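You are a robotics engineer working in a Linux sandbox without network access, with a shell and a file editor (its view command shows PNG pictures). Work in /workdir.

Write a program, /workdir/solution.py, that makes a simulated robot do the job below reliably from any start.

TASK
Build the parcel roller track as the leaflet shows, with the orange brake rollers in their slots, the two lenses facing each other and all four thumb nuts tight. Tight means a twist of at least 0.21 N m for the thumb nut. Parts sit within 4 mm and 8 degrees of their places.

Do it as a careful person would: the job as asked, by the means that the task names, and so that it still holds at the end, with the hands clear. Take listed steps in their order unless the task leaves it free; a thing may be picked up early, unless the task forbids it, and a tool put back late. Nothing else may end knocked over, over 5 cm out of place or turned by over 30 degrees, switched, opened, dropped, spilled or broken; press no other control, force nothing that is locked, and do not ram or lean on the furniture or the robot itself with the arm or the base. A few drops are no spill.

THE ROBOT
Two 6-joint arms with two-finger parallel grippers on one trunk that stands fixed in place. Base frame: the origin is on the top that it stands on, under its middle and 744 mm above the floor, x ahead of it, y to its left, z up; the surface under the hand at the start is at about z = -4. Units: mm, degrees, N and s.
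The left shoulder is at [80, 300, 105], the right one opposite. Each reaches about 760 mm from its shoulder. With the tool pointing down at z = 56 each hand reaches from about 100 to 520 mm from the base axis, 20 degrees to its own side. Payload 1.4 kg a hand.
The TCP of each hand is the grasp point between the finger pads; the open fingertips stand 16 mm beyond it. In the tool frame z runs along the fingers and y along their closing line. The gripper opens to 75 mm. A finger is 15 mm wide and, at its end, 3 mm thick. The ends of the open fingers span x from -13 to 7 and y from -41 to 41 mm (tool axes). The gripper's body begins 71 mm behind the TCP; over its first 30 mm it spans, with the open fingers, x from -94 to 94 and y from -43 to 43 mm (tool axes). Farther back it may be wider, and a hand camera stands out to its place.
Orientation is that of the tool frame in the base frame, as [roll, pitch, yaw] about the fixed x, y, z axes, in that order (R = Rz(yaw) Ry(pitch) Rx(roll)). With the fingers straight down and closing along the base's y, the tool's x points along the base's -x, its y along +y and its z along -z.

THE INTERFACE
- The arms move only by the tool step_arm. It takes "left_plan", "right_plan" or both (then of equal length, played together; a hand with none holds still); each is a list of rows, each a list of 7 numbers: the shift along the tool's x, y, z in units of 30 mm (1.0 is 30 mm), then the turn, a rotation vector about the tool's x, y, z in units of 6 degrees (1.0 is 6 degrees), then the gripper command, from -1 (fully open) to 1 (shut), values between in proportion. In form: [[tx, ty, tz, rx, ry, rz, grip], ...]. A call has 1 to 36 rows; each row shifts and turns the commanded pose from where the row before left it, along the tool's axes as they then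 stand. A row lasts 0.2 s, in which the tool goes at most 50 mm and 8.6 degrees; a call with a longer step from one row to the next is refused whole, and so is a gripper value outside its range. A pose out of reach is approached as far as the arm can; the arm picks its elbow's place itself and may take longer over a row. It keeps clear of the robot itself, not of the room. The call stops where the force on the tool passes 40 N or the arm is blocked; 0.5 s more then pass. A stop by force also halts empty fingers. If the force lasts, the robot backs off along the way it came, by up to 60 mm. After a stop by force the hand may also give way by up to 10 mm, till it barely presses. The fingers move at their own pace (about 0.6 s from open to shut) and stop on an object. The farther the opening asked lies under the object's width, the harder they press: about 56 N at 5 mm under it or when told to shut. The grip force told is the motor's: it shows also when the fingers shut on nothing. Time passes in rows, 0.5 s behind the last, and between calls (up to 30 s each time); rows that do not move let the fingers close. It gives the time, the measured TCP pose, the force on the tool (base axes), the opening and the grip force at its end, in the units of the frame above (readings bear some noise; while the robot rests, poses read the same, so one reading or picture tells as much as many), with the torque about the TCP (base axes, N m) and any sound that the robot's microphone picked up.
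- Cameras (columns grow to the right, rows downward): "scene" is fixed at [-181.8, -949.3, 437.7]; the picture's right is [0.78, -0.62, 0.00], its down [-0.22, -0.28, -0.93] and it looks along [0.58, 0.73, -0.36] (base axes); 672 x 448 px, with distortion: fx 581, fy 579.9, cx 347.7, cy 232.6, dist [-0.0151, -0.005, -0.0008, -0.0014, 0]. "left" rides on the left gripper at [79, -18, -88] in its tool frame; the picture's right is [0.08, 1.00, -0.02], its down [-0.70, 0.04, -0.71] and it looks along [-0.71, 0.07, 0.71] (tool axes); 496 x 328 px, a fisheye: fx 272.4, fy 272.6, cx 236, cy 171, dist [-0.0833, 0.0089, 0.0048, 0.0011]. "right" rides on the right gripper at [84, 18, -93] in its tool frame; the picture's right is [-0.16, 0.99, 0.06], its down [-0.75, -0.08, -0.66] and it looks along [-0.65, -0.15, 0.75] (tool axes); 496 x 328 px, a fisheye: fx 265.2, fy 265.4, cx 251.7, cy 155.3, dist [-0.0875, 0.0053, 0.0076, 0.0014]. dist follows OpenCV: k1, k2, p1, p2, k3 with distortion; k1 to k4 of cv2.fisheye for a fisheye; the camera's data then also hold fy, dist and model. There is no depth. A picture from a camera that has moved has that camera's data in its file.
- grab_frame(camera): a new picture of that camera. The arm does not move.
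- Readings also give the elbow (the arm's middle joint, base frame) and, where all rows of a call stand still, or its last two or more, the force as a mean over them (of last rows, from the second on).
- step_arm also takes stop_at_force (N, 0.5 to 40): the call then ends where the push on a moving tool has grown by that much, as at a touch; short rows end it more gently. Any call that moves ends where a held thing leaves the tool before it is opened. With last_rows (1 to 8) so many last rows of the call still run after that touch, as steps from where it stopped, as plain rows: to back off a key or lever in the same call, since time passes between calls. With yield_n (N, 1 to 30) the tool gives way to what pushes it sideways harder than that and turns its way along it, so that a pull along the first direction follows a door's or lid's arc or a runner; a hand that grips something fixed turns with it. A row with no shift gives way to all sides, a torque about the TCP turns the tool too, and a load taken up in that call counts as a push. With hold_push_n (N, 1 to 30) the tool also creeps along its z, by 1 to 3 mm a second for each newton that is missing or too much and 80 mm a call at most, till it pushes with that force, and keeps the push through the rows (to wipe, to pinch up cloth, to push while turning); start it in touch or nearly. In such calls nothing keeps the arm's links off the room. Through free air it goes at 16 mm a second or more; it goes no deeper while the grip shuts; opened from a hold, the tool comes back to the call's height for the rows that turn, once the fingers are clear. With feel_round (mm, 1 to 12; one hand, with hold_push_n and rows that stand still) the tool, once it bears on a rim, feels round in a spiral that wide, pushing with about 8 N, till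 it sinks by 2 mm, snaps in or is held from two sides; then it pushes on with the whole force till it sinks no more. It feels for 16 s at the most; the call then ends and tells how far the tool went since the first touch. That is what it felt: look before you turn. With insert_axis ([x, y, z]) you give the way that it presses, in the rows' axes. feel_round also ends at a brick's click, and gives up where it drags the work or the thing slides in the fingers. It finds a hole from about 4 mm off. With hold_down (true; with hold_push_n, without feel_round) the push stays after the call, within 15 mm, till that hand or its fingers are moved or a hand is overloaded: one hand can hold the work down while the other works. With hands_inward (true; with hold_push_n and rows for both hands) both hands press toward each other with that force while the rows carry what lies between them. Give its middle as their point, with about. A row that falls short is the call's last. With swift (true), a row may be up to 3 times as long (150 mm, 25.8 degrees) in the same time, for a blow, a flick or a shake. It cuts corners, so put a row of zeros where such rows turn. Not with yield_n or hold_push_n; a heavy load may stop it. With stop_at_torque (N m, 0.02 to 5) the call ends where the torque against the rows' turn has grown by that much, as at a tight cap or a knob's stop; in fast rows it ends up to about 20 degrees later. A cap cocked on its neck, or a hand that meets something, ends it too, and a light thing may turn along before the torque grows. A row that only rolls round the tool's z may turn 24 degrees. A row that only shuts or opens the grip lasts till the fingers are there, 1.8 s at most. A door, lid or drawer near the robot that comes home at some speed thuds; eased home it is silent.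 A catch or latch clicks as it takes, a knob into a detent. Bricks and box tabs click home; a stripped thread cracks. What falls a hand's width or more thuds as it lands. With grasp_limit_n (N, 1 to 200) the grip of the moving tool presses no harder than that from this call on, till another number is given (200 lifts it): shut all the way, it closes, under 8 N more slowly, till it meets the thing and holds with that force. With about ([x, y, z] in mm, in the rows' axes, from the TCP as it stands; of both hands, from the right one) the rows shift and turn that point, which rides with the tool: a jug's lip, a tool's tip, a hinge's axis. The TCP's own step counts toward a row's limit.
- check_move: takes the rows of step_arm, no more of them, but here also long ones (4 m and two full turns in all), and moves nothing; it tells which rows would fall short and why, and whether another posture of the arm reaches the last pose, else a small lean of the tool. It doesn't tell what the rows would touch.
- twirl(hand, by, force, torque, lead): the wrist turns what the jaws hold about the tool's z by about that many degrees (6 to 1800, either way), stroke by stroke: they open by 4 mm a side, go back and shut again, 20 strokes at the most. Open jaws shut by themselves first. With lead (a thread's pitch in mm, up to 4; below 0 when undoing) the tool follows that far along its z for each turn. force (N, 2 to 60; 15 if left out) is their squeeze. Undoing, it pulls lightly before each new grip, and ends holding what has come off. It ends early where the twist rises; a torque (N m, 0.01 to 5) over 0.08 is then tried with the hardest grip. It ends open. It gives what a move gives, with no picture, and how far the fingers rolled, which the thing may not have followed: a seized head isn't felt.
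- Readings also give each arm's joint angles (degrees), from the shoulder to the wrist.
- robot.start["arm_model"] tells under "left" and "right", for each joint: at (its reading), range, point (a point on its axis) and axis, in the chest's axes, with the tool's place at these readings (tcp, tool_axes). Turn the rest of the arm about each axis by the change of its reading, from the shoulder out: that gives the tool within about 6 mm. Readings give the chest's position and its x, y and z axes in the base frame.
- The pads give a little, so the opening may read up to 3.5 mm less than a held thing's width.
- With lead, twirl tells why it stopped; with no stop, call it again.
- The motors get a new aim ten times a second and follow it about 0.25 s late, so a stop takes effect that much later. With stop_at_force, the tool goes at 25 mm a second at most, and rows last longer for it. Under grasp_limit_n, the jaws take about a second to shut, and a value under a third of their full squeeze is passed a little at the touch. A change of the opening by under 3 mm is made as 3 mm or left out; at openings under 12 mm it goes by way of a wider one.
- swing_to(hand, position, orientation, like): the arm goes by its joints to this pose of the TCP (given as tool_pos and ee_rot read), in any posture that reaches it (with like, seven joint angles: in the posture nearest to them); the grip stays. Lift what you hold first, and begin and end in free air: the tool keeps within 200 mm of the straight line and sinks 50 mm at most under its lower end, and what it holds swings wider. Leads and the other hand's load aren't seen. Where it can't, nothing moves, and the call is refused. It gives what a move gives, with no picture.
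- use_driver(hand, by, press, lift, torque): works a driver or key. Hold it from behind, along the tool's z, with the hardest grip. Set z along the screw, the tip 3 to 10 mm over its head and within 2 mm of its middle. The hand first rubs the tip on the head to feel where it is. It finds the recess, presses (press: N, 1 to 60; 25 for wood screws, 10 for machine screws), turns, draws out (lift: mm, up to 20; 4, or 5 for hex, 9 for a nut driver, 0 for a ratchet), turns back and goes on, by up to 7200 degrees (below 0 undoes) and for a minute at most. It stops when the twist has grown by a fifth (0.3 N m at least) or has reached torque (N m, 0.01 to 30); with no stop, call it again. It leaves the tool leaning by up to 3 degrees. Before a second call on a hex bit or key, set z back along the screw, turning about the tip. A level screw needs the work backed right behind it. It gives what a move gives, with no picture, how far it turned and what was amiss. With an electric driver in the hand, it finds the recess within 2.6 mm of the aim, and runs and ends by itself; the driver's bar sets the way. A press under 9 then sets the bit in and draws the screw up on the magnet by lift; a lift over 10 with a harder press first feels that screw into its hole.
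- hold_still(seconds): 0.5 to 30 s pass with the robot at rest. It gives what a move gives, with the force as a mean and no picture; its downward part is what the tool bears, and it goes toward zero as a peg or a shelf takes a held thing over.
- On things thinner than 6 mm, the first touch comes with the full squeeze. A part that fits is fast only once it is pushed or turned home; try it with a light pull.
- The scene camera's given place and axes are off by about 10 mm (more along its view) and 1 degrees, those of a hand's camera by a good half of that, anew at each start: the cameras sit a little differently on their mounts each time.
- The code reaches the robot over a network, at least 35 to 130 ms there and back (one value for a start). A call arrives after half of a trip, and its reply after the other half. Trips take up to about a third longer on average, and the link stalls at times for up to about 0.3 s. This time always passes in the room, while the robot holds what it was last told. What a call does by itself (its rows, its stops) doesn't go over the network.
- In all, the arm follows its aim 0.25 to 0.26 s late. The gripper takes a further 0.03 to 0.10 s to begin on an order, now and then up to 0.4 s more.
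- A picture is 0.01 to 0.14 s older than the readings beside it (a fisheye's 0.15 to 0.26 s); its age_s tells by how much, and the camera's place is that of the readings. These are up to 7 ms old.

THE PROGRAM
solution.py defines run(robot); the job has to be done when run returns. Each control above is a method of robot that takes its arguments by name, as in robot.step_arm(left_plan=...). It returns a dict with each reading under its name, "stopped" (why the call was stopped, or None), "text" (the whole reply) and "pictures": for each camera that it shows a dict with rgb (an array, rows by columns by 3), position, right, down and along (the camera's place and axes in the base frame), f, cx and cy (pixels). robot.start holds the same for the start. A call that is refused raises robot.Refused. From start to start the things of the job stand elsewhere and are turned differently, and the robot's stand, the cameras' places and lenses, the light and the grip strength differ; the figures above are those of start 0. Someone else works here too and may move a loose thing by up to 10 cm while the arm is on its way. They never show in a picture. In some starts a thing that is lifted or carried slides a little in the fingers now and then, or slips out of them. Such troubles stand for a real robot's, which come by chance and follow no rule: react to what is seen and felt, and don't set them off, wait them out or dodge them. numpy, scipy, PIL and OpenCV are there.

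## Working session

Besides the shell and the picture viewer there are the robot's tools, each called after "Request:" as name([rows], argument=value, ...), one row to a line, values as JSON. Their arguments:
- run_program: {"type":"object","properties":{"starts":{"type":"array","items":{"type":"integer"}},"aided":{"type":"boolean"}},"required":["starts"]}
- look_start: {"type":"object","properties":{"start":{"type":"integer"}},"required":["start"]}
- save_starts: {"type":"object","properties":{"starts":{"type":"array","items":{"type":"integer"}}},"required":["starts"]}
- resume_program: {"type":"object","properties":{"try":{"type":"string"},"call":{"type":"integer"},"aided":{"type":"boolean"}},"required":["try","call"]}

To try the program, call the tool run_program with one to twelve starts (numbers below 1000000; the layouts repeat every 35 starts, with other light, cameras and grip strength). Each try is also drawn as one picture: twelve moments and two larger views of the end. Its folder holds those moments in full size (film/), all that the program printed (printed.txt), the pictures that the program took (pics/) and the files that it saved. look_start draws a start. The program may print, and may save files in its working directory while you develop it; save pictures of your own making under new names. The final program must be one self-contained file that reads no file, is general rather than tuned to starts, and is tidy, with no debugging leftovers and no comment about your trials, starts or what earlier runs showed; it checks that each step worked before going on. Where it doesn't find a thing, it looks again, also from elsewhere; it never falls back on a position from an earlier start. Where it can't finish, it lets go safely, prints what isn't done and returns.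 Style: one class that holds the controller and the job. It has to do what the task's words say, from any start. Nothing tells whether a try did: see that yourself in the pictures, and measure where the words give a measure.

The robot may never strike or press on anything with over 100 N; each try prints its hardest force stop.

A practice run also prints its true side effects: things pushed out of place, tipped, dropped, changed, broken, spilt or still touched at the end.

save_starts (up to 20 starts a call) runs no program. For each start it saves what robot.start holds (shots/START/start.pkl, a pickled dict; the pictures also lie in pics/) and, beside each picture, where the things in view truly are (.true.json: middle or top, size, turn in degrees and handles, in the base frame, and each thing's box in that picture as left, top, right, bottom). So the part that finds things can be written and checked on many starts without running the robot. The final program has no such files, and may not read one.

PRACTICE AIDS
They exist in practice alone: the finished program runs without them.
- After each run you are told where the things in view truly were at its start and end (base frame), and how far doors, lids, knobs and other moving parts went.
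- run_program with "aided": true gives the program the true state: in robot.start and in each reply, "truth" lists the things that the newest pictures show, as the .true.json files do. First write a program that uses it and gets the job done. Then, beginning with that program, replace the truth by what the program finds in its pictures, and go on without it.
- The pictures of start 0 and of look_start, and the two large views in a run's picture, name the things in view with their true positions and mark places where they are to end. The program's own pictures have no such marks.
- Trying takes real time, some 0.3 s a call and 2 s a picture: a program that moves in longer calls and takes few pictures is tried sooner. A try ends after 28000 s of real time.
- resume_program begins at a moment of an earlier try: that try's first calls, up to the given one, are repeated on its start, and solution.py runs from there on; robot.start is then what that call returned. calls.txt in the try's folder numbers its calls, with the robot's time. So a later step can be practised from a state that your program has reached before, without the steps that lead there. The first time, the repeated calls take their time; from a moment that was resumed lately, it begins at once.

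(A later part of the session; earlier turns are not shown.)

```bash
cd /workdir; cat exp/lib0.py; cat exp/eng0.py; cat solution.py | tail -80
```

```text
import numpy as np, time, pickle, cv2
from scipy.spatial.transform import Rotation as Ro
J=[0,1,3,4,5,6]
def pose(p=(0,0,0),R=None):
    T=np.eye(4);T[:3,3]=p
    if R is not None:T[:3,:3]=R
    return T
def rot(v): return cv2.Rodrigues(np.radians(np.asarray(v,float)))[0]
def rotvec(R): return np.degrees(Ro.from_matrix(R).as_rotvec())
def inv(T): return pose(-T[:3,:3].T@T[:3,3],T[:3,:3].T)
DOWN=np.diag([-1.,1,-1])
def down(yaw,lean=0): return rot([0,0,yaw])@rot([0,-lean,0])@DOWN
class Ctl:
    def __init__(s,robot):
        s.robot=robot;s.st=dict(robot.start);s.model=robot.start.get('arm_model');s.log=[];s.pics=[]
        s.cmd={h:s.tool(h) for h in('left','right')};s.grip={'left':-1,'right':-1}
    def tool(s,h): return pose(s.st[h+'_tool_pos'],Ro.from_euler('xyz',s.st[h+'_ee_rot'],degrees=True).as_matrix())
    def q(s,h): return np.array(s.st[h+'_joint angles'])[J]
    def fk(s,h,q,jac=False):
        m=s.model[h];T=pose([0,0,105]);ax=[];pt=[]
        for k,j in enumerate(J):
            a=np.array(m['axis'][j]);a/=np.linalg.norm(a);p=np.array(m['point'][j])
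            ax.append(T[:3,:3]@a);pt.append(T[:3,:3]@p+T[:3,3])
            R=rot(a*(q[k]-m['at'][j]));T=T@pose(p-R@p,R)
        T=T@pose(m['tcp'],Ro.from_matrix(np.array(m['tool_axes']).T).as_matrix())
        if jac:
            ax=np.array(ax);return T,np.vstack([np.radians(np.cross(ax,T[:3,3]-np.array(pt))).T,ax.T])
        return T
    def ik(s,h,T,q=None):
        q=s.q(h) if q is None else q.copy()
        for i in range(40):
            F,Jc=s.fk(h,q,True);e=np.r_[T[:3,3]-F[:3,3],rotvec(T[:3,:3]@F[:3,:3].T)]
            d=np.linalg.lstsq(Jc,e,rcond=None)[0];q=q+d*min(1,20/max(np.abs(d).max(),1e-9))
            if np.abs(d).max()<1e-3:break
        return q
    def call(s,name,tag='',**k):
        t=time.time();r=getattr(s.robot,name)(**k);s.st.update(r)
        s.log.append(dict(name=name,tag=tag,args=k,cmd={h:c.copy() for h,c in s.cmd.items()},dt=time.time()-t,r={a:b for a,b in r.items() if a!='pictures'}));return r
    def path(s,h,Ts,step=30,turn=7,tag='',**k):
        rows=[];C=s.cmd[h]
        for T in Ts:
            dp=T[:3,3]-C[:3,3];dr=rotvec(T[:3,:3]@C[:3,:3].T)
            n=int(max(1,np.ceil(np.linalg.norm(dp)/step),np.ceil(np.linalg.norm(dr)/turn)));C0=C
            for i in range(1,n+1):
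                N=pose(C0[:3,3]+dp*i/n,rot(dr*i/n)@C0[:3,:3]);D=inv(C)@N
                rows.append([*map(float,D[:3,3]/30),*map(float,rotvec(D[:3,:3])/6),s.grip[h]]);C=N
        s.cmd[h]=C
        for i in range(0,len(rows),36):
            r=s.call('step_arm',tag,**{h+'_plan':rows[i:i+36]},**k)
            if r['stopped']: print('STOP',r['stopped']);break
        return r
    def snap(s,h,tag=''):
        r=s.robot.grab_frame(camera=h);p=dict(r['pictures'][h]);p.update(hand=h,tag=tag,st={a:b for a,b in s.st.items() if a!='pictures'},truth=r.get('truth'));s.pics.append(p);return p
    def save(s): pickle.dump(dict(log=s.log,pics=s.pics,model=s.model),open('rec.pkl','wb'))
    def camT(s,p): return pose(p['position'],Ro.from_matrix(np.c_[p['right'],p['down'],p['along']]).as_matrix())
    def mount(s,h):
        st=s.robot.start;return inv(pose(st[h+'_tool_pos'],Ro.from_euler('xyz',st[h+'_ee_rot'],degrees=True).as_matrix()))@s.camT(st['pictures'][h])
    def margin(s,h,q):
        r=np.array(s.model[h]['range'])[J];return min((q-r[:,0]).min(),(r[:,1]-q).min())
    def lowest(s,T):
        P=np.array([[0,41,16],[0,-41,16],[40,90,-75],[40,-90,-75],[-40,90,-75],[-40,-90,-75],[100,0,-85]]);return (P@T[:3,:3].T+T[:3,3])[:,2].min()
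    def lookat(s,h,P,dist,az,el,zmin,tilt=12):
        d=np.array([np.cos(np.radians(az))*np.cos(np.radians(el)),np.sin(np.radians(az))*np.cos(np.radians(el)),-np.sin(np.radians(el))])
        best=None
        for roll in range(-60,61,15):
            x=np.array([-np.sin(np.radians(az)),np.cos(np.radians(az)),0]);R=np.c_[x,np.cross(d,x),d]@rot([0,0,roll])@rot([-tilt,0,0])
            T=pose(np.array(P)-d*dist,R)@inv(s.mount(h))
            q=s.ik(h,T,np.array([0,25,75,70,90,0.]))
            if np.abs(s.fk(h,q)-T).max()>0.1 or s.margin(h,q)<4 or s.lowest(T)<zmin or T[0,3]<150: continue
            cost=abs(roll)+abs(q[4]-90)*.5
            if best is None or cost<best[0]:best=(cost,q)
        return None if best is None else best[1]
    def jmove(s,h,q,tag=''):
        q0=s.ik(h,s.cmd[h]);n=int(np.ceil(np.abs(q-q0).max()/5))+1
        return s.path(h,[s.fk(h,q0+(q-q0)*i/n) for i in range(1,n+1)],step=45,turn=8.4,tag=tag)
    def fkv(s,h,Q):
        m=s.model[h];T=np.tile(pose([0,0,105]),(len(Q),1,1))
        for k,j in enumerate(J):
            a=np.array(m['axis'][j]);a/=np.linalg.norm(a);p=np.array(m['point'][j])
            R=Ro.from_rotvec(np.radians(Q[:,k]-m['at'][j])[:,None]*a).as_matrix();D=np.tile(np.eye(4),(len(Q),1,1));D[:,:3,:3]=R;D[:,:3,3]=p-R@p;T=T@D
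        return T@pose(m['tcp'],Ro.from_matrix(np.array(m['tool_axes']).T).as_matrix())
    def bank(s,h,n=150000):
        rng=np.random.default_rng(1);Q=rng.uniform([-110,-40,40,50,30,-112],[110,65,140,84,150,112],(n,6))
        T=s.fkv(h,Q)
        P=np.array([[0,41,16,1],[0,-41,16,1],[40,90,-75,1],[40,-90,-75,1],[-40,90,-75,1],[-40,-90,-75,1],[100,0,-85,1]]);W=np.einsum('nij,pj->npi',T,P)
        ok=(W[:,:,2].min(1)>105)&(W[:,:,0].min(1)>130)&(W[:,:,0].max(1)<540)&(T[:,1,3]*(1 if h=='left' else -1)>-130)
        return Q[ok],T[ok]@s.mount(h)
    def pickview(s,bank,P,dist,az,el):
        Q,C=bank;v=np.array(P)-C[:,:3,3];r=np.linalg.norm(v,axis=1);v/=r[:,None]
        d=np.array([np.cos(np.radians(az))*np.cos(np.radians(el)),np.sin(np.radians(az))*np.cos(np.radians(el)),-np.sin(np.radians(el))])
        aim=C[:,:3,:3]@[0,-np.sin(.3),np.cos(.3)]
        cost=(np.degrees(np.arccos((aim*v).sum(1)))/5)**2+(np.degrees(np.arccos(v@d))/12)**2+((r-dist)/30)**2
        k=cost.argmin();return Q[k],cost[k]
import pickle,time,sys
src=open('src/00_head.py').read()+'''
PIXEL=-0.5
class Job:
    def __init__(self):
        self.mean,self.cov=np.zeros(0),np.zeros((0,0));self.unknowns([0.05,6],[1,-5]);self.parts=[];self.random=np.random.default_rng(0)
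        self.meshes={k:mesh(v) for k,v in kit_solids().items()};self.arm={}
    def report(self,*a): self.last=a
    def robot_bodies(self): return self.bodies
'''+open('src/10_model.py').read()+open('src/20_vision.py').read()
exec(compile(src,'eng','exec'))
np.set_printoptions(precision=2,suppress=True,linewidth=200)
KN={'track base':'base','slotted rail':'rail','guide bar':'bar','roller':'roller','brake roller':'brake','end stop':'stop','light sensor':'sensor','reflector':'reflector','thumb nut':'nut'}
def toolT(st,h): return pose(st[h+'_tool_pos'],Rotation.from_euler('xyz',st[h+'_ee_rot'],degrees=True).as_matrix())
def draw(j,shot,z=2,things=None):
    im=(np.clip(shot.rgb/np.percentile(shot.rgb,98),0,1)**0.8*255).astype(np.uint8)[...,::-1];im=cv2.resize(im,None,fx=z,fy=z,interpolation=cv2.INTER_CUBIC)
    st=j.stage(shot)
    for t,_ in st:
        l=j.outline(shot,t,st)
        if l is None: continue
        for p in l.pixels: cv2.circle(im,tuple(np.round(((p+.5)*z-.5)*4).astype(int)),3,(255,0,255),-1,cv2.LINE_AA,2)
    return im
def setup(st):
    d=pickle.load(open(f'runs/007_start{st}/rec.pkl','rb'));j=Job();tr=d['pics'][0]['truth']
    j.mean[:2]=tr[0]['size'][0]/400,tr[0]['foot_top_z'][0];j.cov[:2,:2]=np.diag([.001,.3])**2
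    for h in HANDS:
        p=[p for p in d['pics'] if p['hand']==h][0]
        j.arm[h]=Record(foot=np.array([60,300*SIDE[h],0.]),errors=j.unknowns([1.5]*6+[0,.1,.1,.5,.5,0]+[0]*6),slack=j.unknowns([.5]*6),stand=j.unknowns([1,1,1,.2,.2,0]),joints=np.array([0,-40,90,0,0,0]),terms=np.zeros((6,18)))
        j.arm[h].camera=j.new_thing('camera',h,inverse(toolT(p['st'],h))@j.camera_pose(p),[3,3,5,.5,.5,.5])
    j.meshes['arm']=mesh([('arm',np.vstack([box((-18,12),(s*33,s*46),[20]),box((-75,-5),(s*33,s*95),[-70])])) for s in(1,-1)]+[('arm',box((-90,0),(-95,95),(-120,-68)))])
    j.bodies=[j.new_thing('arm',h,np.eye(4),[0]*6) for h in HANDS]
    for t in tr:
        k=KN[t['name']];z=t['centre'][2]-j.bench if k in('roller','brake') else t['foot_top_z'][0]-j.bench if k=='stop' else 0
        yaw=t['yaw']+(90 if k in('roller','brake','stop','sensor') else -90 if k=='reflector' else 0)
        j.parts.append(j.new_thing(k,None,pose([*t['centre'][:2],z],rot([0,0,yaw])),[.3,.3,.4 if z else 0,0,0,.3]))
    return j,d
def load(j,p):
    h=p['hand'];a=j.arm[h];a.joints=j.joints_for(h,j.camera_pose(p)@inverse(a.camera.local));a.terms=j.error_terms(h,a.joints,np.zeros(6))
    j.arm[OTHER[h]].joints=j.joints_for(OTHER[h],toolT(p['st'],OTHER[h]))
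    return j.develop(h,p)
if __name__=='__main__':
  for st in map(int,sys.argv[1:]):
    j,d=setup(st);ims=[];res=[]
    for i,p in enumerate(d['pics']):
        t=time.time();shot=load(j,p);a=j.arm[p['hand']];j.loosen(a.slack,[.5]*6,0)
        order=sorted(j.parts,key=lambda t:['base','bar','brake','roller','sensor','reflector','rail','stop'].index(t.kind))
        r=[j.match(shot,t) for t in order]
        if i%8==0:print(i,round(time.time()-t,2),j.mean[a.slack],' '.join('-' if x is None else str(int(x*10)) for x in r))
        res.append(j.where(a.camera))
        if i in(0,6,13,25,41,49):ims.append(draw(j,shot))
    cv2.imwrite('tmp/a.png',np.vstack([np.hstack(ims[i:i+2]) for i in(0,2,4)]))
    for h in HANDS: print(h,j.mean[j.arm[h].errors],j.mean[j.arm[h].stand],j.mean[j.arm[h].camera.delta])
    pickle.dump(dict(cams=res,parts=[j.where(t) for t in j.parts],size=j.size),open(f'tmp/fit{st}.pkl','wb'))
        rows=[];C=s.cmd[h]
        for T in Ts:
            dp=T[:3,3]-C[:3,3];dr=rotvec(T[:3,:3]@C[:3,:3].T)
            n=int(max(1,np.ceil(np.linalg.norm(dp)/step),np.ceil(np.linalg.norm(dr)/turn)));C0=C
            for i in range(1,n+1):
                N=pose(C0[:3,3]+dp*i/n,rot(dr*i/n)@C0[:3,:3]);D=inv(C)@N
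                rows.append([*map(float,D[:3,3]/30),*map(float,rotvec(D[:3,:3])/6),s.grip[h]]);C=N
        s.cmd[h]=C
        for i in range(0,len(rows),36):
            r=s.call('step_arm',tag,**{h+'_plan':rows[i:i+36]},**k)
            if r['stopped']: print('STOP',r['stopped']);break
        return r
    def snap(s,h,tag=''):
        r=s.robot.grab_frame(camera=h);p=dict(r['pictures'][h]);p.update(hand=h,tag=tag,st={a:b for a,b in s.st.items() if a!='pictures'},truth=r.get('truth'));s.pics.append(p);return p
    def save(s): pickle.dump(dict(log=s.log,pics=s.pics,model=s.model),open('rec.pkl','wb'))
    def camT(s,p): return pose(p['position'],Ro.from_matrix(np.c_[p['right'],p['down'],p['along']]).as_matrix())
    def mount(s,h):
        st=s.robot.start;return inv(pose(st[h+'_tool_pos'],Ro.from_euler('xyz',st[h+'_ee_rot'],degrees=True).as_matrix()))@s.camT(st['pictures'][h])
    def margin(s,h,q):
        r=np.array(s.model[h]['range'])[J];return min((q-r[:,0]).min(),(r[:,1]-q).min())
    def lowest(s,T):
        P=np.array([[0,41,16],[0,-41,16],[40,90,-75],[40,-90,-75],[-40,90,-75],[-40,-90,-75],[100,0,-85]]);return (P@T[:3,:3].T+T[:3,3])[:,2].min()
    def lookat(s,h,P,dist,az,el,zmin,tilt=12):
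        d=np.array([np.cos(np.radians(az))*np.cos(np.radians(el)),np.sin(np.radians(az))*np.cos(np.radians(el)),-np.sin(np.radians(el))])
        best=None
        for roll in range(-60,61,15):
            x=np.array([-np.sin(np.radians(az)),np.cos(np.radians(az)),0]);R=np.c_[x,np.cross(d,x),d]@rot([0,0,roll])@rot([-tilt,0,0])
            T=pose(np.array(P)-d*dist,R)@inv(s.mount(h))
            q=s.ik(h,T,np.array([0,25,75,70,90,0.]))
            if np.abs(s.fk(h,q)-T).max()>0.1 or s.margin(h,q)<4 or s.lowest(T)<zmin or T[0,3]<150: continue
            cost=abs(roll)+abs(q[4]-90)*.5
            if best is None or cost<best[0]:best=(cost,q)
        return None if best is None else best[1]
    def jmove(s,h,q,tag=''):
        q0=s.ik(h,s.cmd[h]);n=int(np.ceil(np.abs(q-q0).max()/5))+1
        return s.path(h,[s.fk(h,q0+(q-q0)*i/n) for i in range(1,n+1)],step=45,turn=8.4,tag=tag)
    def fkv(s,h,Q):
        m=s.model[h];T=np.tile(pose([0,0,105]),(len(Q),1,1))
        for k,j in enumerate(J):
            a=np.array(m['axis'][j]);a/=np.linalg.norm(a);p=np.array(m['point'][j])
            R=Ro.from_rotvec(np.radians(Q[:,k]-m['at'][j])[:,None]*a).as_matrix();D=np.tile(np.eye(4),(len(Q),1,1));D[:,:3,:3]=R;D[:,:3,3]=p-R@p;T=T@D
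        return T@pose(m['tcp'],Ro.from_matrix(np.array(m['tool_axes']).T).as_matrix())
    def bank(s,h,n=150000):
        rng=np.random.default_rng(1);Q=rng.uniform([-110,-40,40,50,30,-112],[110,65,140,84,150,112],(n,6))
        T=s.fkv(h,Q)
        P=np.array([[0,41,16,1],[0,-41,16,1],[40,90,-75,1],[40,-90,-75,1],[-40,90,-75,1],[-40,-90,-75,1],[100,0,-85,1]]);W=np.einsum('nij,pj->npi',T,P)
        ok=(W[:,:,2].min(1)>105)&(W[:,:,0].min(1)>130)&(W[:,:,0].max(1)<540)&(T[:,1,3]*(1 if h=='left' else -1)>-130)
        return Q[ok],T[ok]@s.mount(h)
    def pickview(s,bank,P,dist,az,el):
        Q,C=bank;v=np.array(P)-C[:,:3,3];r=np.linalg.norm(v,axis=1);v/=r[:,None]
        d=np.array([np.cos(np.radians(az))*np.cos(np.radians(el)),np.sin(np.radians(az))*np.cos(np.radians(el)),-np.sin(np.radians(el))])
        aim=C[:,:3,:3]@[0,-np.sin(.3),np.cos(.3)]
        cost=(np.degrees(np.arccos((aim*v).sum(1)))/5)**2+(np.degrees(np.arccos(v@d))/12)**2+((r-dist)/30)**2
        k=cost.argmin();return Q[k],cost[k]
def run(robot):
    c=Ctl(robot);np.set_printoptions(precision=2,suppress=True,linewidth=200)
    tr=robot.start['truth'];b=[t for t in tr if t['name']=='track base'][0]
    B=pose([*b['centre'][:2],b['foot_top_z'][0]],rot([0,0,b['yaw']]));sc=b['size'][0]/400
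    UP=np.array([-35,-10,75,70,90,0.])
    c.jmove('left',UP);c.jmove('right',UP)
    for h,sg in(('right',1),('left',-1)):
        views=[];t0=time.time();bank=c.bank(h);print('bank',time.time()-t0,len(bank[0]))
        for x,y,z,dist in ((0,0,10,330),(150*sg,0,30,200),(160*sg,60,40,130),(160*sg,-60,40,130),(0,0,10,220)):
            for az,el in ((0,45),(45*sg,30),(90*sg,50),(140*sg,50),(0,85)):
                views.append(((B@[x*sc,y*sc,z,1])[:3],dist,az,el,'base'))
        seen=set()
        for t in tr:
            if t['centre'][1]*sg<0 and t['name'] not in('track base',) and t['name'] not in seen:
                seen.add(t['name'])
                for az,el in ((0,55),(70,45),(-70,45)): views.append((t['centre'],150,az,el,t['name']))
        for P,dist,az,el,tag in views:
            q,cost=c.pickview(bank,P,dist,az,el)
            q0=c.ik(h,c.cmd[h])
            if min(c.lowest(c.fk(h,q0+(q-q0)*u)) for u in np.linspace(0,1,10))<100:
                m=(q+q0)/2;m[2]-=20;c.jmove(h,m)
            r=c.jmove(h,q)
            if r['stopped'] or 'out of reach' in r['text']: print(r['stopped'],[v for k,v in r.items() if 'reach' in k]);c.cmd[h]=c.tool(h)
            c.call('hold_still',seconds=1);c.snap(h,tag)
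        c.jmove(h,UP)
    c.save()
```

View /workdir/start0/pics/000_scene.png

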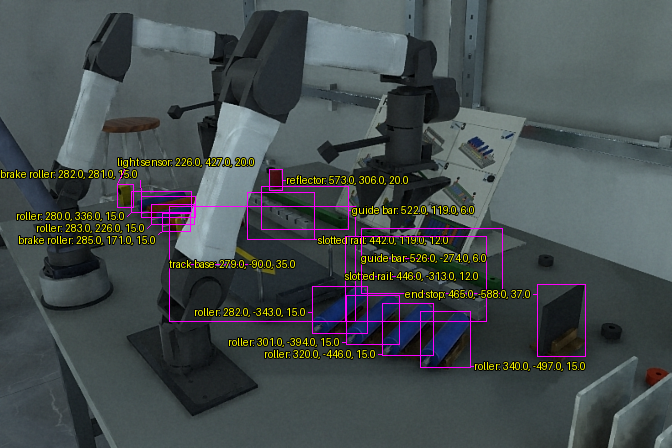

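View /workdir/tmp/a11.png

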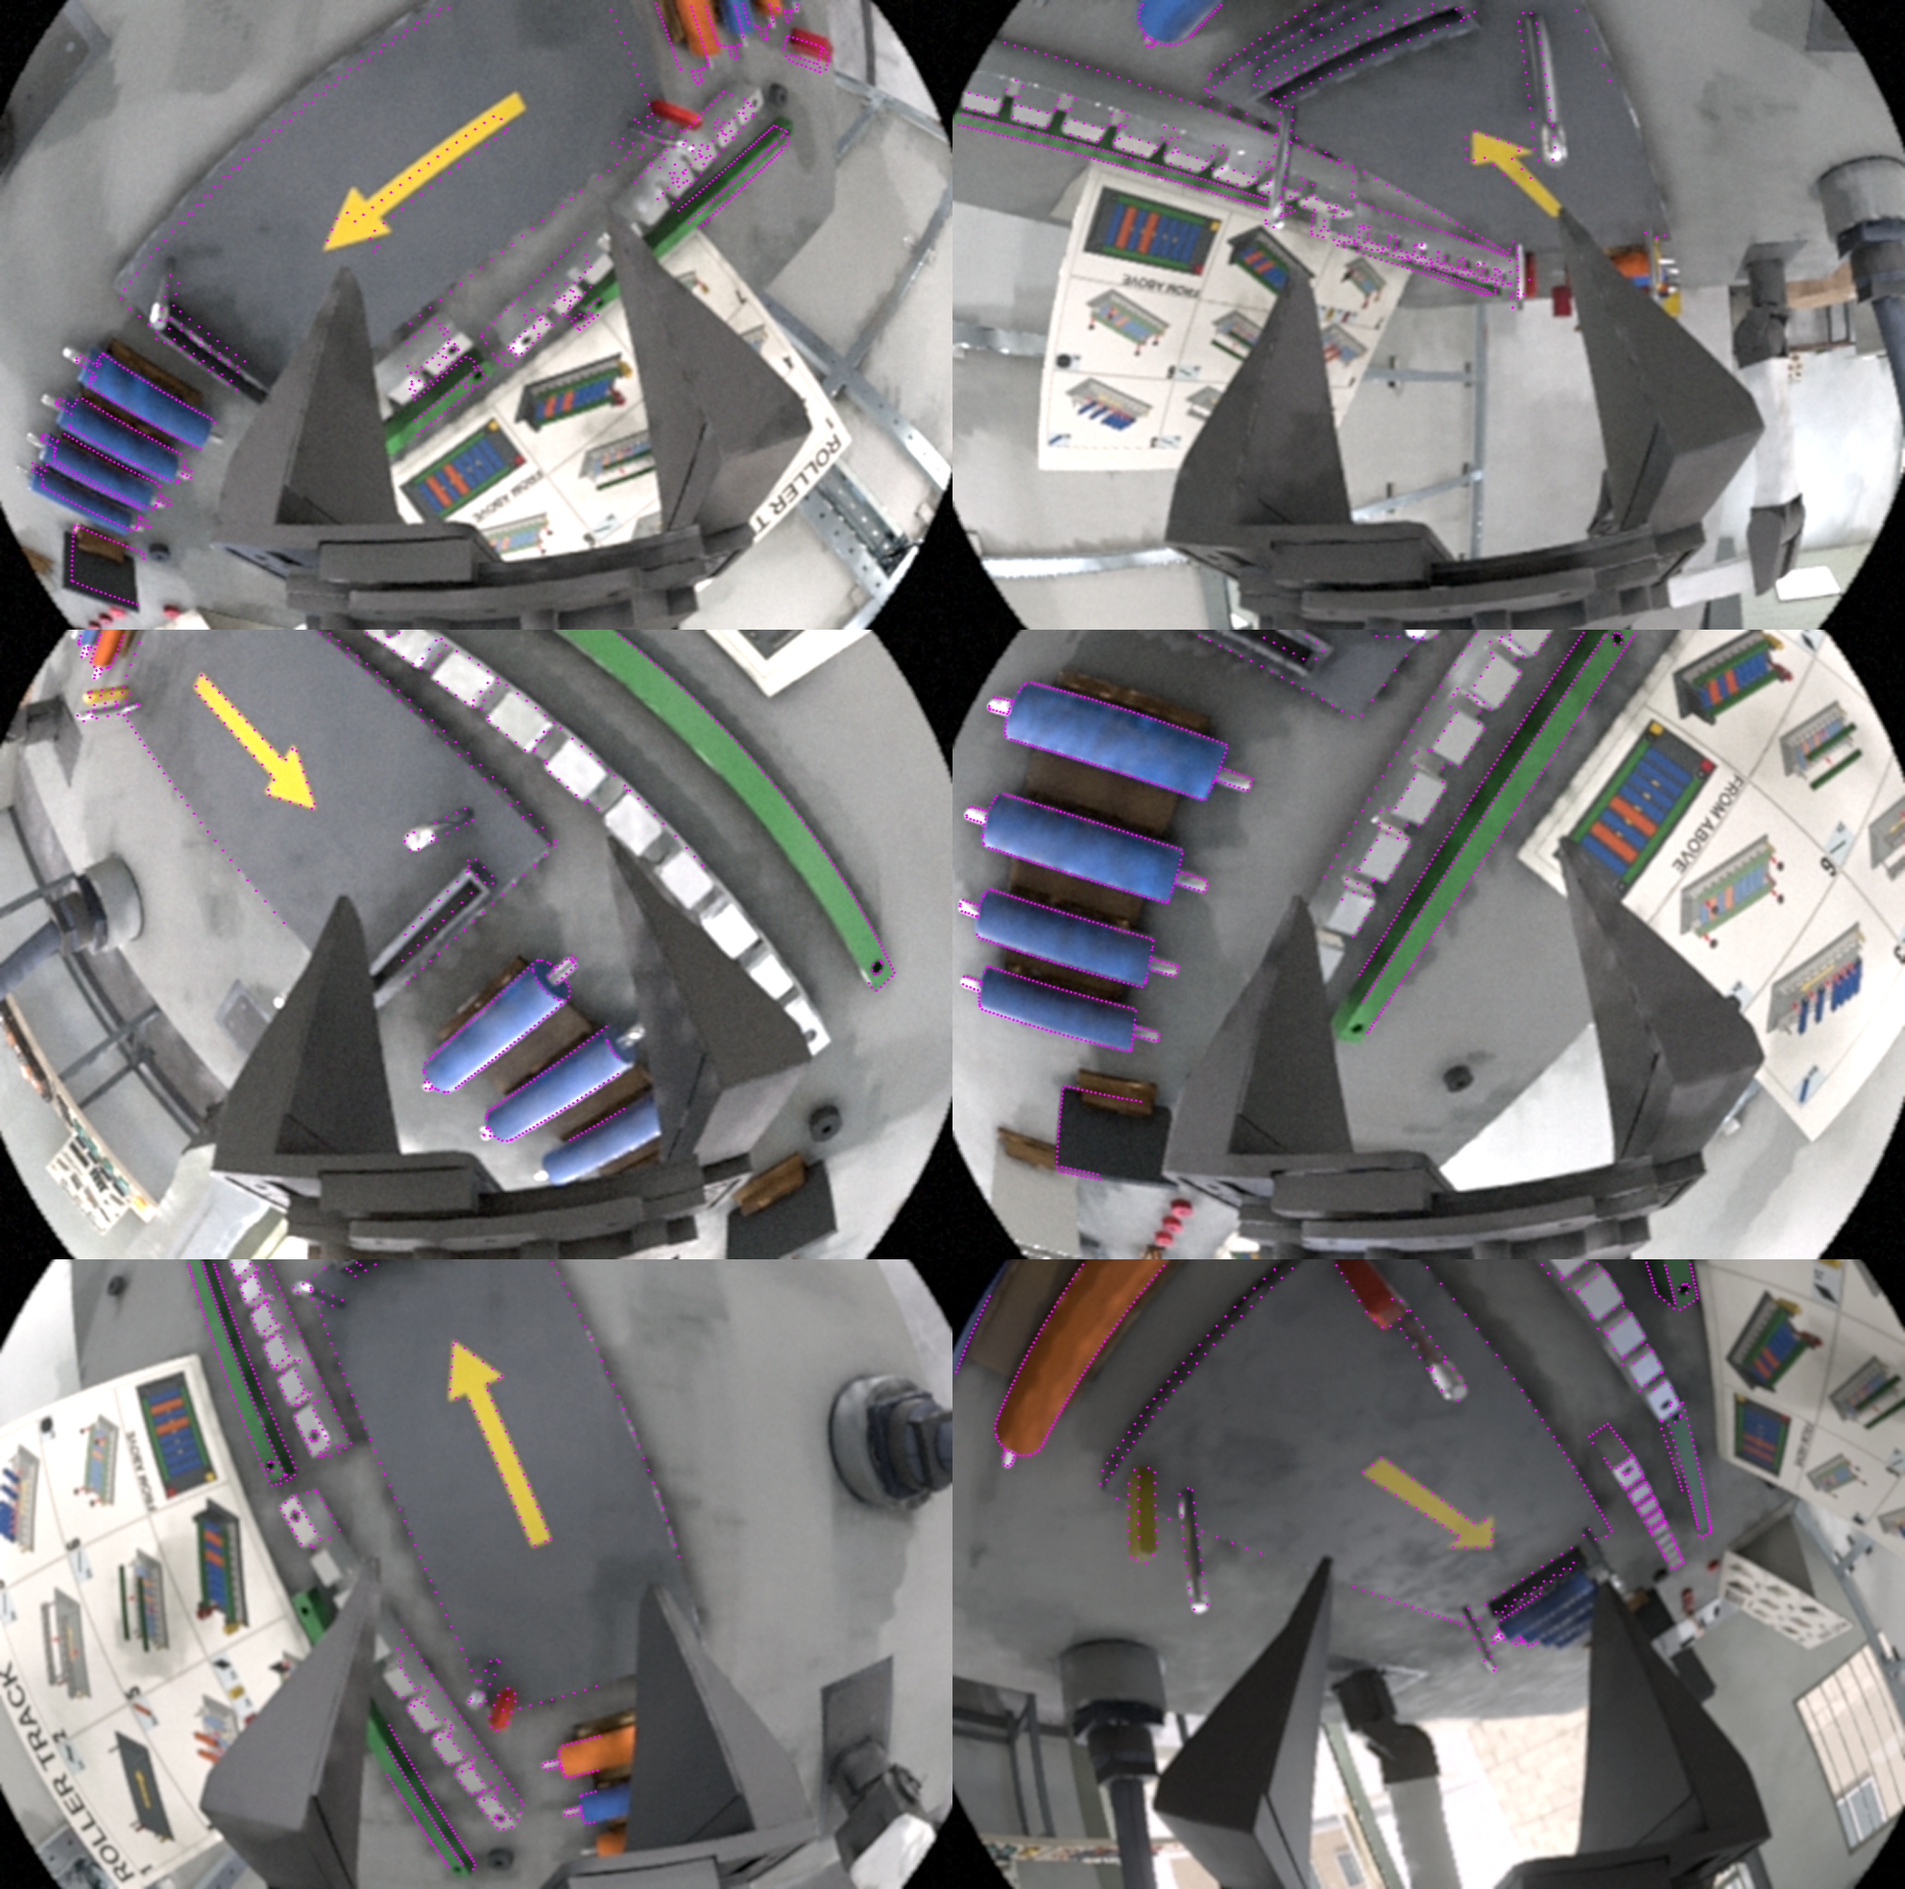

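View /workdir/tmp/lay.png

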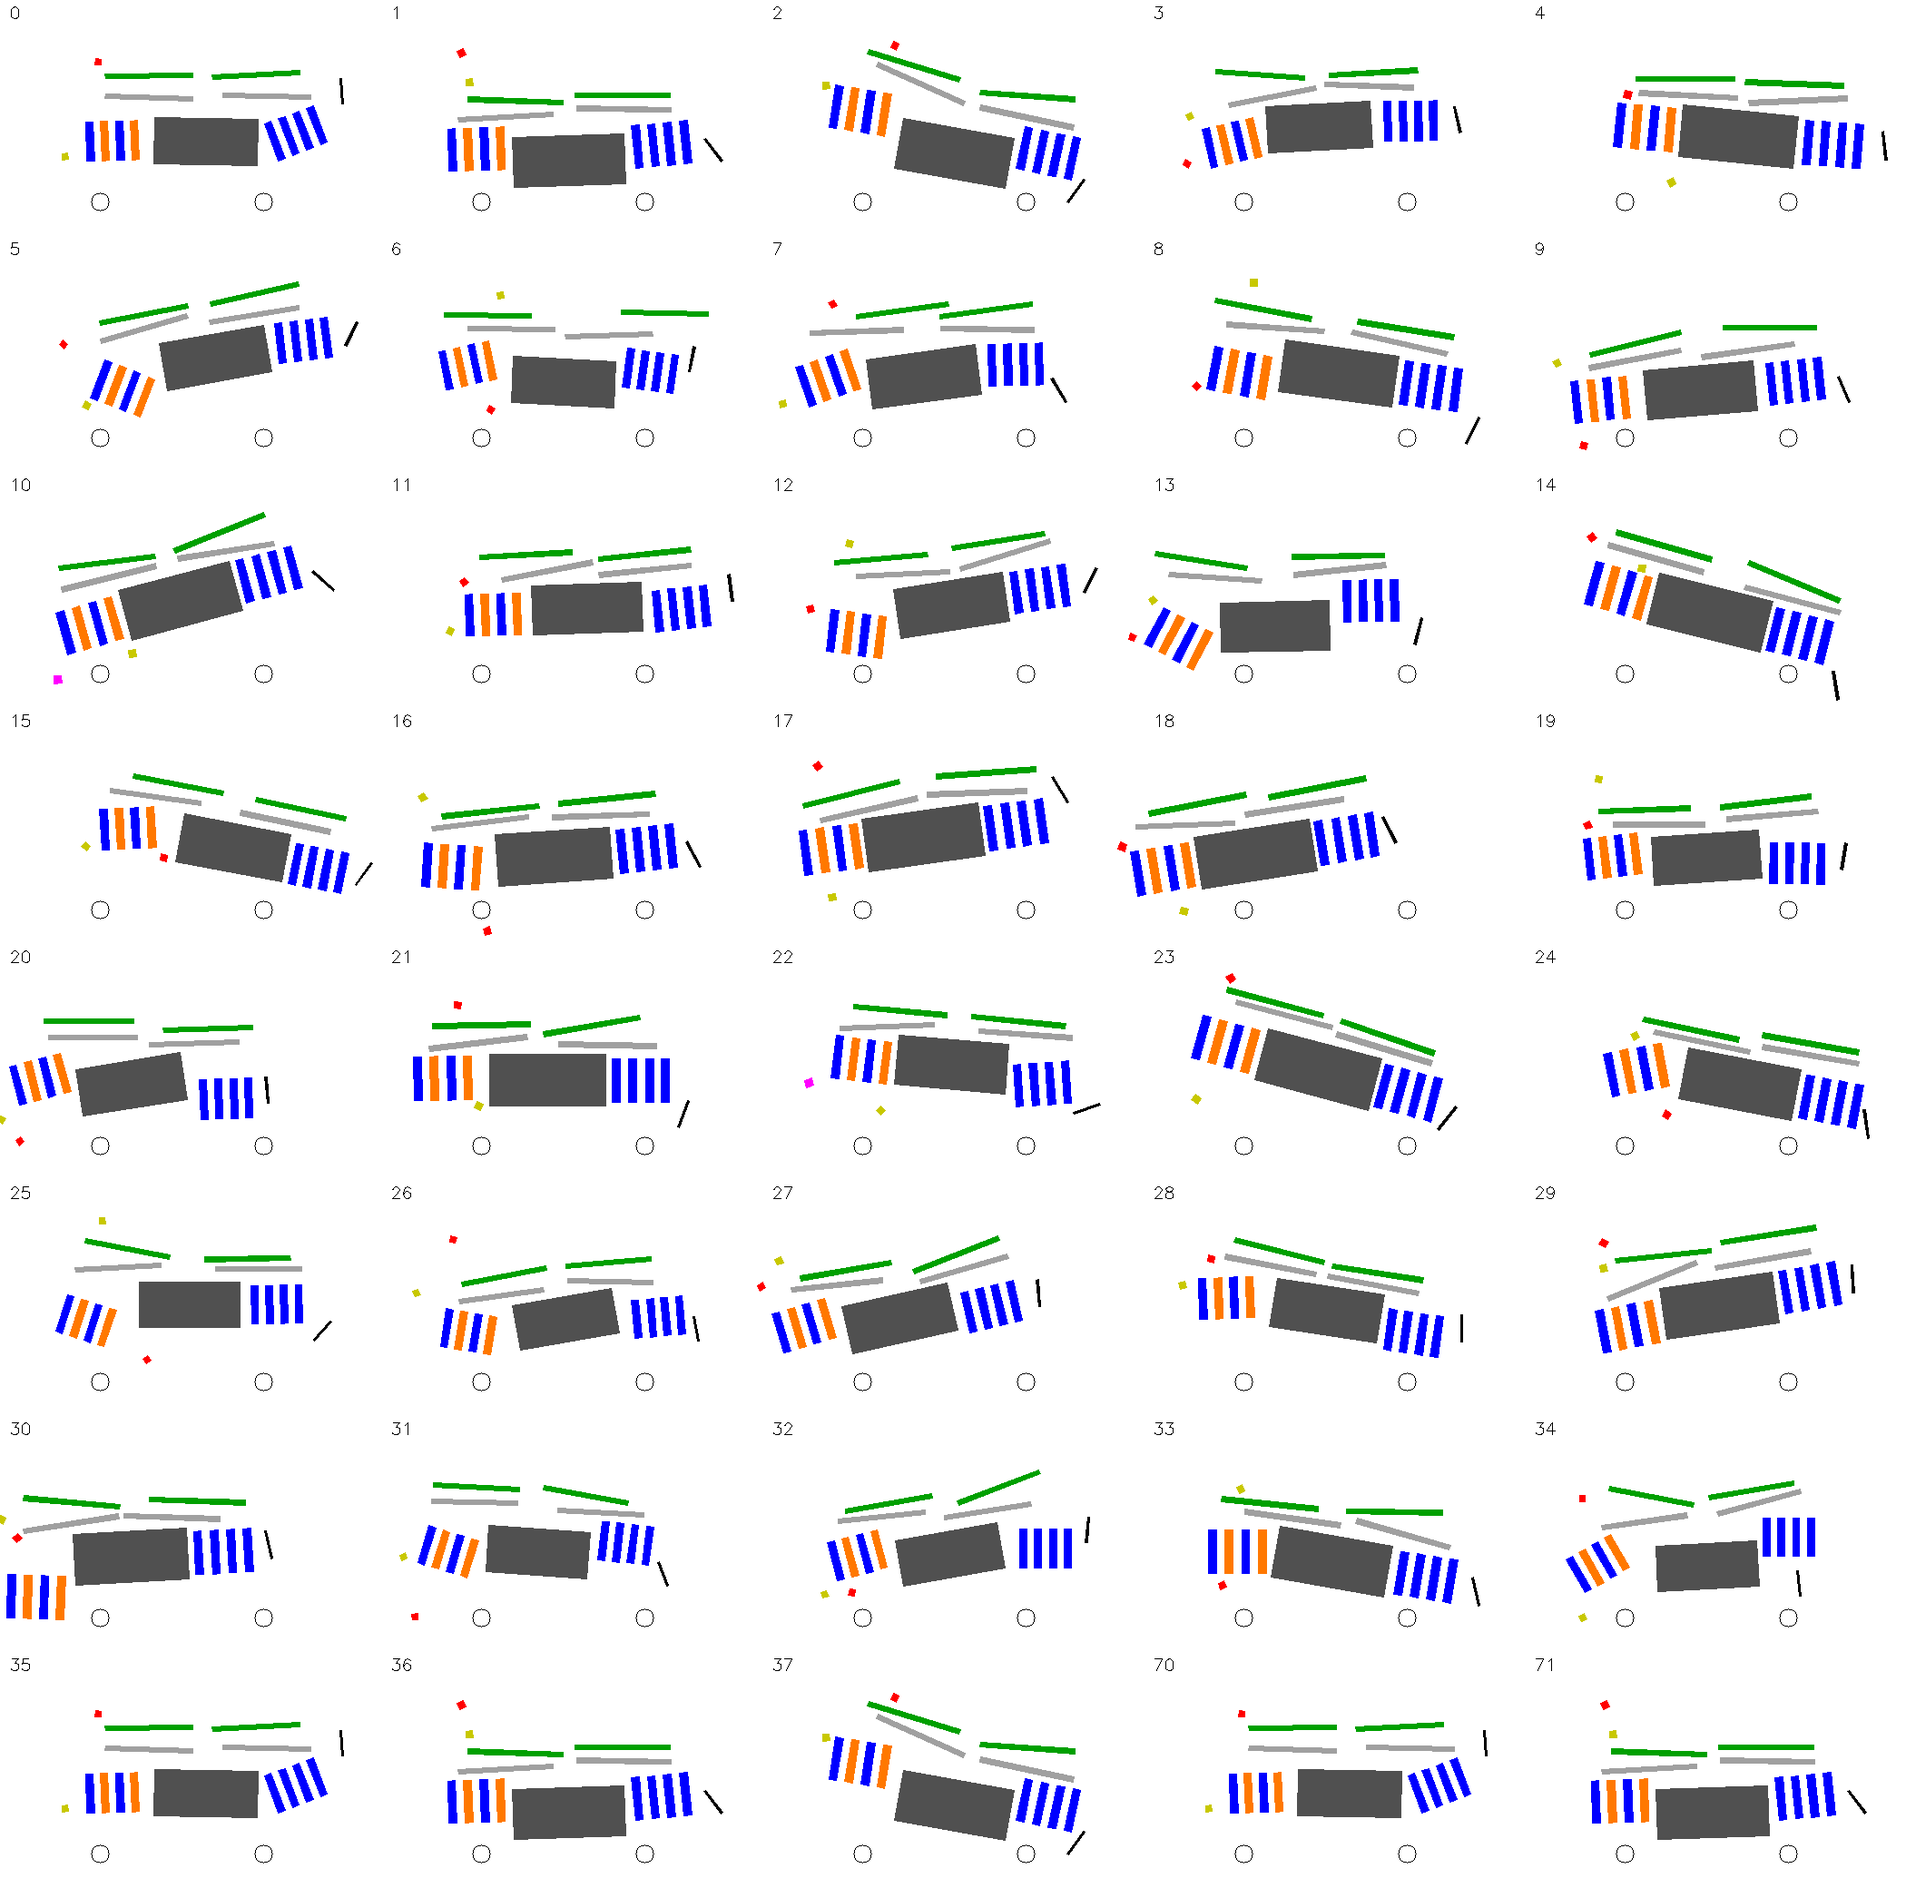

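```bash
cd /workdir; cat exp/ba.py; cat tools/lay.py; cat tools/mont.py; ls shots/0 shots/0/pics pics | head -60; cat shots/0/pics/*scene*.true.json | head -c 5000
```

```text
from eng0 import *
import eng0,copy
names=list(vars(KIT));G=len(names)
data={}
for st in (11,12,19,28):
    j,d=setup(st);S=[]
    for i,p in enumerate(d['pics']):
        shot=load(j,p);a=j.arm[p['hand']];j.loosen(a.slack,[.8]*6,0)
        for t in sorted(j.parts,key=lambda t:['bar','brake','roller','base','sensor','reflector','rail','stop'].index(t.kind)): j.match(shot,t)
        S.append(Record(p=p,C=j.where(a.camera),tool=j.tool(p['hand']),K=inverse(j.tool(p['hand']))@j.where(a.camera),ot=j.tool(OTHER[p['hand']])))
    data[st]=Record(j=j,S=S,P=[j.where(t) for t in j.parts],P0=[pose([0,0,j.bench])@t.local for t in j.parts],size0=j.size,lens={h:np.zeros(3) for h in HANDS})
for it,width in enumerate((2.5,2.5,2,1.5,1.2,1,1,.8,.8,.7,.7)):
    sol=kit_solids();meshes={k:mesh(v) for k,v in sol.items()};dV={k:[] for k in sol}
    for n in names:
        k2=copy.copy(KIT);setattr(k2,n,getattr(KIT,n)+.01)
        for k,v in kit_solids(k2).items(): dV[k].append((np.vstack([p for _,p in v])-meshes[k].corners)/.01)
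    dV={k:np.array(v) for k,v in dV.items()}
    HG=np.eye(G)/9;gG=np.zeros(G);back=[];sh={};rms=[]
    for st,D in data.items():
        j=D.j;NP=len(j.parts);N=G+1+6+6*NP+6*len(D.S);H=np.zeros((N,N));g=np.zeros(N);ims=[]
        for t in j.parts:t.mesh=meshes[t.kind]
        H[G,G]+=1/.0007**2;g[G]+=(D.size0-j.size)/.0007**2
        H[G+1:G+7,G+1:G+7]+=np.eye(6)
        for k,t in enumerate(j.parts):
            i=G+7+6*k+np.arange(6);w=1/np.array([.3,.3,.5 if t.local[2,3] else .001,.001,.001,.3])**2;E=inverse(D.P[k])@D.P0[k]
            H[i,i]+=w;g[i]+=w*np.r_[E[:3,3],rotvec(E[:3,:3])]
        for si,S in enumerate(D.S):
            h=S.p['hand'];shot=j.develop(h,S.p);shot.lens.centre+=D.lens[h][:2];shot.lens.focal*=1+D.lens[h][2]/250
            j.where=lambda t:S.C;B=inverse(S.C);stage=[(t,B@P) for t,P in zip(j.parts,D.P)]+[(j.bodies[0],inverse(S.K)),(j.bodies[1],B@S.ot)]
            ci=G+7+6*NP+6*si+np.arange(6);H[ci,ci]+=1/np.array([5,5,5,2,2,2])**2;S.n=0;S.m=0
            for k,t in enumerate(j.parts):
                l=j.outline(shot,t,stage)
                if l is None:continue
                found,fits=j.edges_near(shot,l);v=fits*np.exp(-.5*(found/width)**2);sup=v.sum(1);r=(v*found).sum(1)/(sup+1e-9);w=sup**2/(sup**2+.1)/.6**2*(np.linalg.norm(l.points,axis=1)<420)
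                sh.setdefault(t.kind,[]).append(np.minimum(sup*1.5,1).mean());S.n+=len(sup);S.m+=np.minimum(sup*1.5,1).sum();rms.append(((w*r*r).sum(),w.sum()))
                J=np.einsum('nkc,nc->nk',j.pixel_slopes(shot,t,l),l.normals)
                a,b=(apply(l.frame,t.mesh.corners[l.edges[:,m]]*j.size) for m in(0,1));u=(np.linalg.norm(l.points-a,axis=1)/np.linalg.norm(b-a,axis=1))[None,:,None]
                dX=(dV[t.kind][:,l.edges[:,0]]*(1-u)+dV[t.kind][:,l.edges[:,1]]*u)@l.frame[:3,:3].T*j.size
                A=np.c_[np.einsum('gnc,nc->ng',dX,J[:,:3]),J[:,6],l.normals,((l.pixels-shot.lens.centre)*l.normals).sum(1)/250,J[:,:6]@adjoint(l.frame),-J[:,:6]]
                i=np.r_[np.arange(G+1),G+1+3*HANDS.index(h)+np.arange(3),G+7+6*k+np.arange(6),ci]
                H[np.ix_(i,i)]+=A.T@(A*w[:,None]);g[i]+=A.T@(w*r)
            S.H=H[np.ix_(ci,ci)].copy()
            if it==10 and si in(0,6,13,25,41,49): j.stage=lambda s:stage;ims.append(draw(j,shot))
        if ims:cv2.imwrite(f'tmp/a{st}.png',np.vstack([np.hstack(ims[i:i+2]) for i in(0,2,4)]))
        X=np.linalg.solve(H[G:,G:],np.c_[H[G:,:G],g[G:]]);HG+=H[:G,:G]-H[:G,G:]@X[:,:G];gG+=g[:G]-H[:G,G:]@X[:,G];back.append(X)
    dg=np.linalg.solve(HG,gG)
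    for n,v in zip(names,dg):setattr(KIT,n,getattr(KIT,n)+v)
    for D,X in zip(data.values(),back):
        x=X[:,G]-X[:,:G]@dg;D.j.mean[0]+=x[0];D.lens['left']+=x[1:4];D.lens['right']+=x[4:7];x=x[7:].reshape(-1,6)
        D.P=[P@nudge(v) for P,v in zip(D.P,x)]
        for S,v in zip(D.S,x[len(D.P):]):S.C=S.C@nudge(v)
    rms=np.sum(rms,0);print(it,np.sqrt(rms[0]/rms[1]).round(3),{k:round(float(np.mean(v)),2) for k,v in sh.items()},flush=True)
    if it in(5,10):print({n:round(float(v),2) for n,v in vars(KIT).items()})
for st,D in data.items():
    print(st,D.j.size,D.lens,[round((P[2,3]-D.P[0][2,3]),1) for P in D.P],np.array([S.m/max(S.n,1) for S in D.S]).min())
    pickle.dump(dict(S=[dict(C=S.C,H=S.H,share=S.m/max(S.n,1)) for S in D.S],P=D.P,size=D.j.size),open(f'tmp/ba{st}.pkl','wb'))
import json,glob,pickle,numpy as np,cv2
from scipy.spatial.transform import Rotation as Ro
def things(s):
    best=[]
    for c in ('scene','left','right'):
        for t in json.load(open(f'shots/{s}/pics/000_{c}.true.json'))['things']:
            if not any(b['name']==t['name'] and b['centre']==t['centre'] for b in best): best.append(t)
    return best
if __name__=='__main__':
    S=list(range(38))+[70,71]
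    M=np.full((8*260,5*420,3),255,np.uint8)
    col={'track base':(80,80,80),'slotted rail':(160,160,160),'guide bar':(0,160,0),'roller':(255,0,0),'brake roller':(0,120,255),'end stop':(0,0,0),'light sensor':(0,200,200),'reflector':(0,0,255)}
    for k,s in enumerate(S):
        T=things(s)
        ox,oy=k%5*420+200,k//5*260+240
        P=lambda x,y:(int(ox-y*0.3),int(oy-x*0.3))
        cv2.putText(M,str(s),(ox-190,oy-220),0,0.6,(0,0,0),1)
        for y in (300,-300): cv2.circle(M,P(60,y),10,(0,0,0),1)
        for t in T:
            a=np.radians(t['yaw']);sx,sy=t['size'][:2]
            if 'roller' in t['name']: sx,sy=t['size'][0],t['size'][2]
            c=np.array(t['centre'][:2]);u=np.array([np.cos(a),np.sin(a)]);v=np.array([-u[1],u[0]])
            cv2.fillPoly(M,[np.array([P(*(c+i*u*sx/2+j*v*sy/2)) for i,j in((1,1),(1,-1),(-1,-1),(-1,1))])],col.get(t['name'],(255,0,255)))
        d={t['name']:t for t in T}
        print(s,len(T),d['track base']['centre'],d['track base']['yaw'],d['track base']['foot_top_z'],*[[int(v) for v in d[n]['size']] for n in col if n in d and n!='brake roller'], set(d)-set(col))
    cv2.imwrite('tmp/lay.png',M)
    for s in S[:14]:
        d=pickle.load(open(f'shots/{s}/start.pkl','rb'))
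        for h in('left','right'):
            p=d['pictures'][h];R=Ro.from_euler('xyz',d[h+'_ee_rot'],degrees=True).as_matrix()
            print(s,h,np.round(R.T@(p['position']-d[h+'_tool_pos']),0),np.round(R.T@p['along'],2),np.round(R.T@p['right'],2),p['f'],p['cx'],p['cy'],p['rgb'].shape,p['model'])
import sys,cv2,numpy as np
# usage: mont.py out cols scale files...
out,cols,sc=sys.argv[1],int(sys.argv[2]),float(sys.argv[3])
ims=[]
for f in sys.argv[4:]:
    im=cv2.imread(f)
    if "ROT" in __import__("os").environ: im=im[::-1,::-1]
    g=np.percentile(im,99.5)
    im=(np.clip(im/g,0,1)**0.75*255).astype(np.uint8)
    im=cv2.resize(im,None,fx=sc,fy=sc,interpolation=cv2.INTER_CUBIC)
    cv2.putText(im,f[-34:],(3,12),0,0.4,(0,255,255),1)
    ims.append(im)
h=max(i.shape[0] for i in ims);w=max(i.shape[1] for i in ims)
rows=(len(ims)+cols-1)//cols
M=np.zeros((rows*h,cols*w,3),np.uint8)
for k,i in enumerate(ims): M[k//cols*h:k//cols*h+i.shape[0],k%cols*w:k%cols*w+i.shape[1]]=i
cv2.imwrite(out,M)
pics:

shots/0:
pics
start.pkl

shots/0/pics:
000_left.json
000_left.png
000_left.true.json
000_right.json
000_right.png
000_right.true.json
000_scene.json
000_scene.png
000_scene.true.json
{"time_s": 0.0, "things": [{"name": "track base", "centre": [279.0, -90.0, 35.0], "size": [379.0, 170.0, 77.0], "yaw": -91.0, "tilt": 0, "foot_top_z": [-4.0, 73.0], "box": [169, 206, 355, 321]}, {"name": "slotted rail", "centre": [442.0, 119.0, 12.0], "size": [322.0, 17.0, 32.0], "yaw": -92.0, "tilt": 0, "foot_top_z": [-4.0, 28.0], "box": [247, 192, 314, 239]}, {"name": "guide bar", "centre": [522.0, 119.0, 6.0], "size": [322.0, 17.0, 19.0], "yaw": -89.0, "tilt": 0, "foot_top_z": [-4.0, 15.0], "box": [261, 186, 348, 229]}, {"name": "slotted rail", "centre": [446.0, -313.0, 12.0], "size": [322.0,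 17.0, 32.0], "yaw": -91.0, "tilt": 0, "foot_top_z": [-4.0, 28.0], "box": [345, 236, 486, 321]}, {"name": "guide bar", "centre": [526.0, -274.0, 6.0], "size": [322.0, 17.0, 19.0], "yaw": -87.0, "tilt": 0, "foot_top_z": [-4.0, 15.0], "box": [361, 228, 502, 293]}, {"name": "roller", "centre": [280.0, 336.0, 15.0], "size": [27.0, 27.0, 144.0], "yaw": -88.0, "tilt": 90, "foot_top_z": [1.0, 30.0], "box": [131, 191, 191, 212]}, {"name": "roller", "centre": [340.0, -497.0, 15.0], "size": [27.0, 27.0, 144.0], "yaw": -69.0, "tilt": 90, "foot_top_z": [1.0, 30.0], "box": [420, 311, 470, 367]}, {"name": "roller", "centre": [283.0, 226.0, 15.0], "size": [27.0, 27.0, 144.0], "yaw": -88.0, "tilt": 90, "foot_top_z": [1.0, 30.0], "box": [151, 204, 194, 224]}, {"name": "roller", "centre": [282.0, -343.0, 15.0], "size": [27.0, 27.0, 144.0], "yaw": -69.0, "tilt": 90, "foot_top_z": [1.0, 30.0], "box": [312, 286, 367, 333]}, {"name": "brake roller", "centre": [285.0, 171.0, 15.0], "size": [27.0, 27.0, 144.0], "yaw": -88.0, "tilt": 90, "foot_top_z": [1.0, 30.0], "box": [162, 213, 190, 231]}, {"name": "roller", "centre": [320.0, -446.0, 15.0], "size": [27.0, 27.0, 144.0], "yaw": -69.0, "tilt": 90, "foot_top_z": [1.0, 30.0], "box": [382, 303, 433, 355]}, {"name": "brake roller", "centre": [282.0, 281.0, 15.0], "size": [27.0, 27.0, 144.0], "yaw": -88.0, "tilt": 90, "foot_top_z": [1.0, 30.0], "box": [141, 196, 195, 217]}, {"name": "roller", "centre": [301.0, -394.0, 15.0], "size": [27.0, 27.0, 144.0], "yaw": -69.0, "tilt": 90, "foot_top_z": [1.0, 30.0], "box": [346, 295, 399, 344]}, {"name": "end stop", "centre": [465.0, -588.0, 37.0], "size": [8.0, 95.0, 71.0], "yaw": 94.0, "tilt": 0, "foot_top_z": [2.0, 73.0], "box": [537, 284, 585, 356]}, {"name": "light sensor", "centre": [226.0, 427.0, 20.0],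 "size": [23.0, 23.0, 47.0], "yaw": 97.0, "tilt": 0, "foot_top_z": [-4.0, 44.0], "box": [117, 184, 133, 207]}, {"name": "reflector", "centre": [573.0, 306.0, 20.0], "size": [23.0, 23.0, 47.0], "yaw": 84.0, "tilt": 0, "foot_top_z": [-4.0, 44.0], "box": [269, 169, 282, 190]}]}
```

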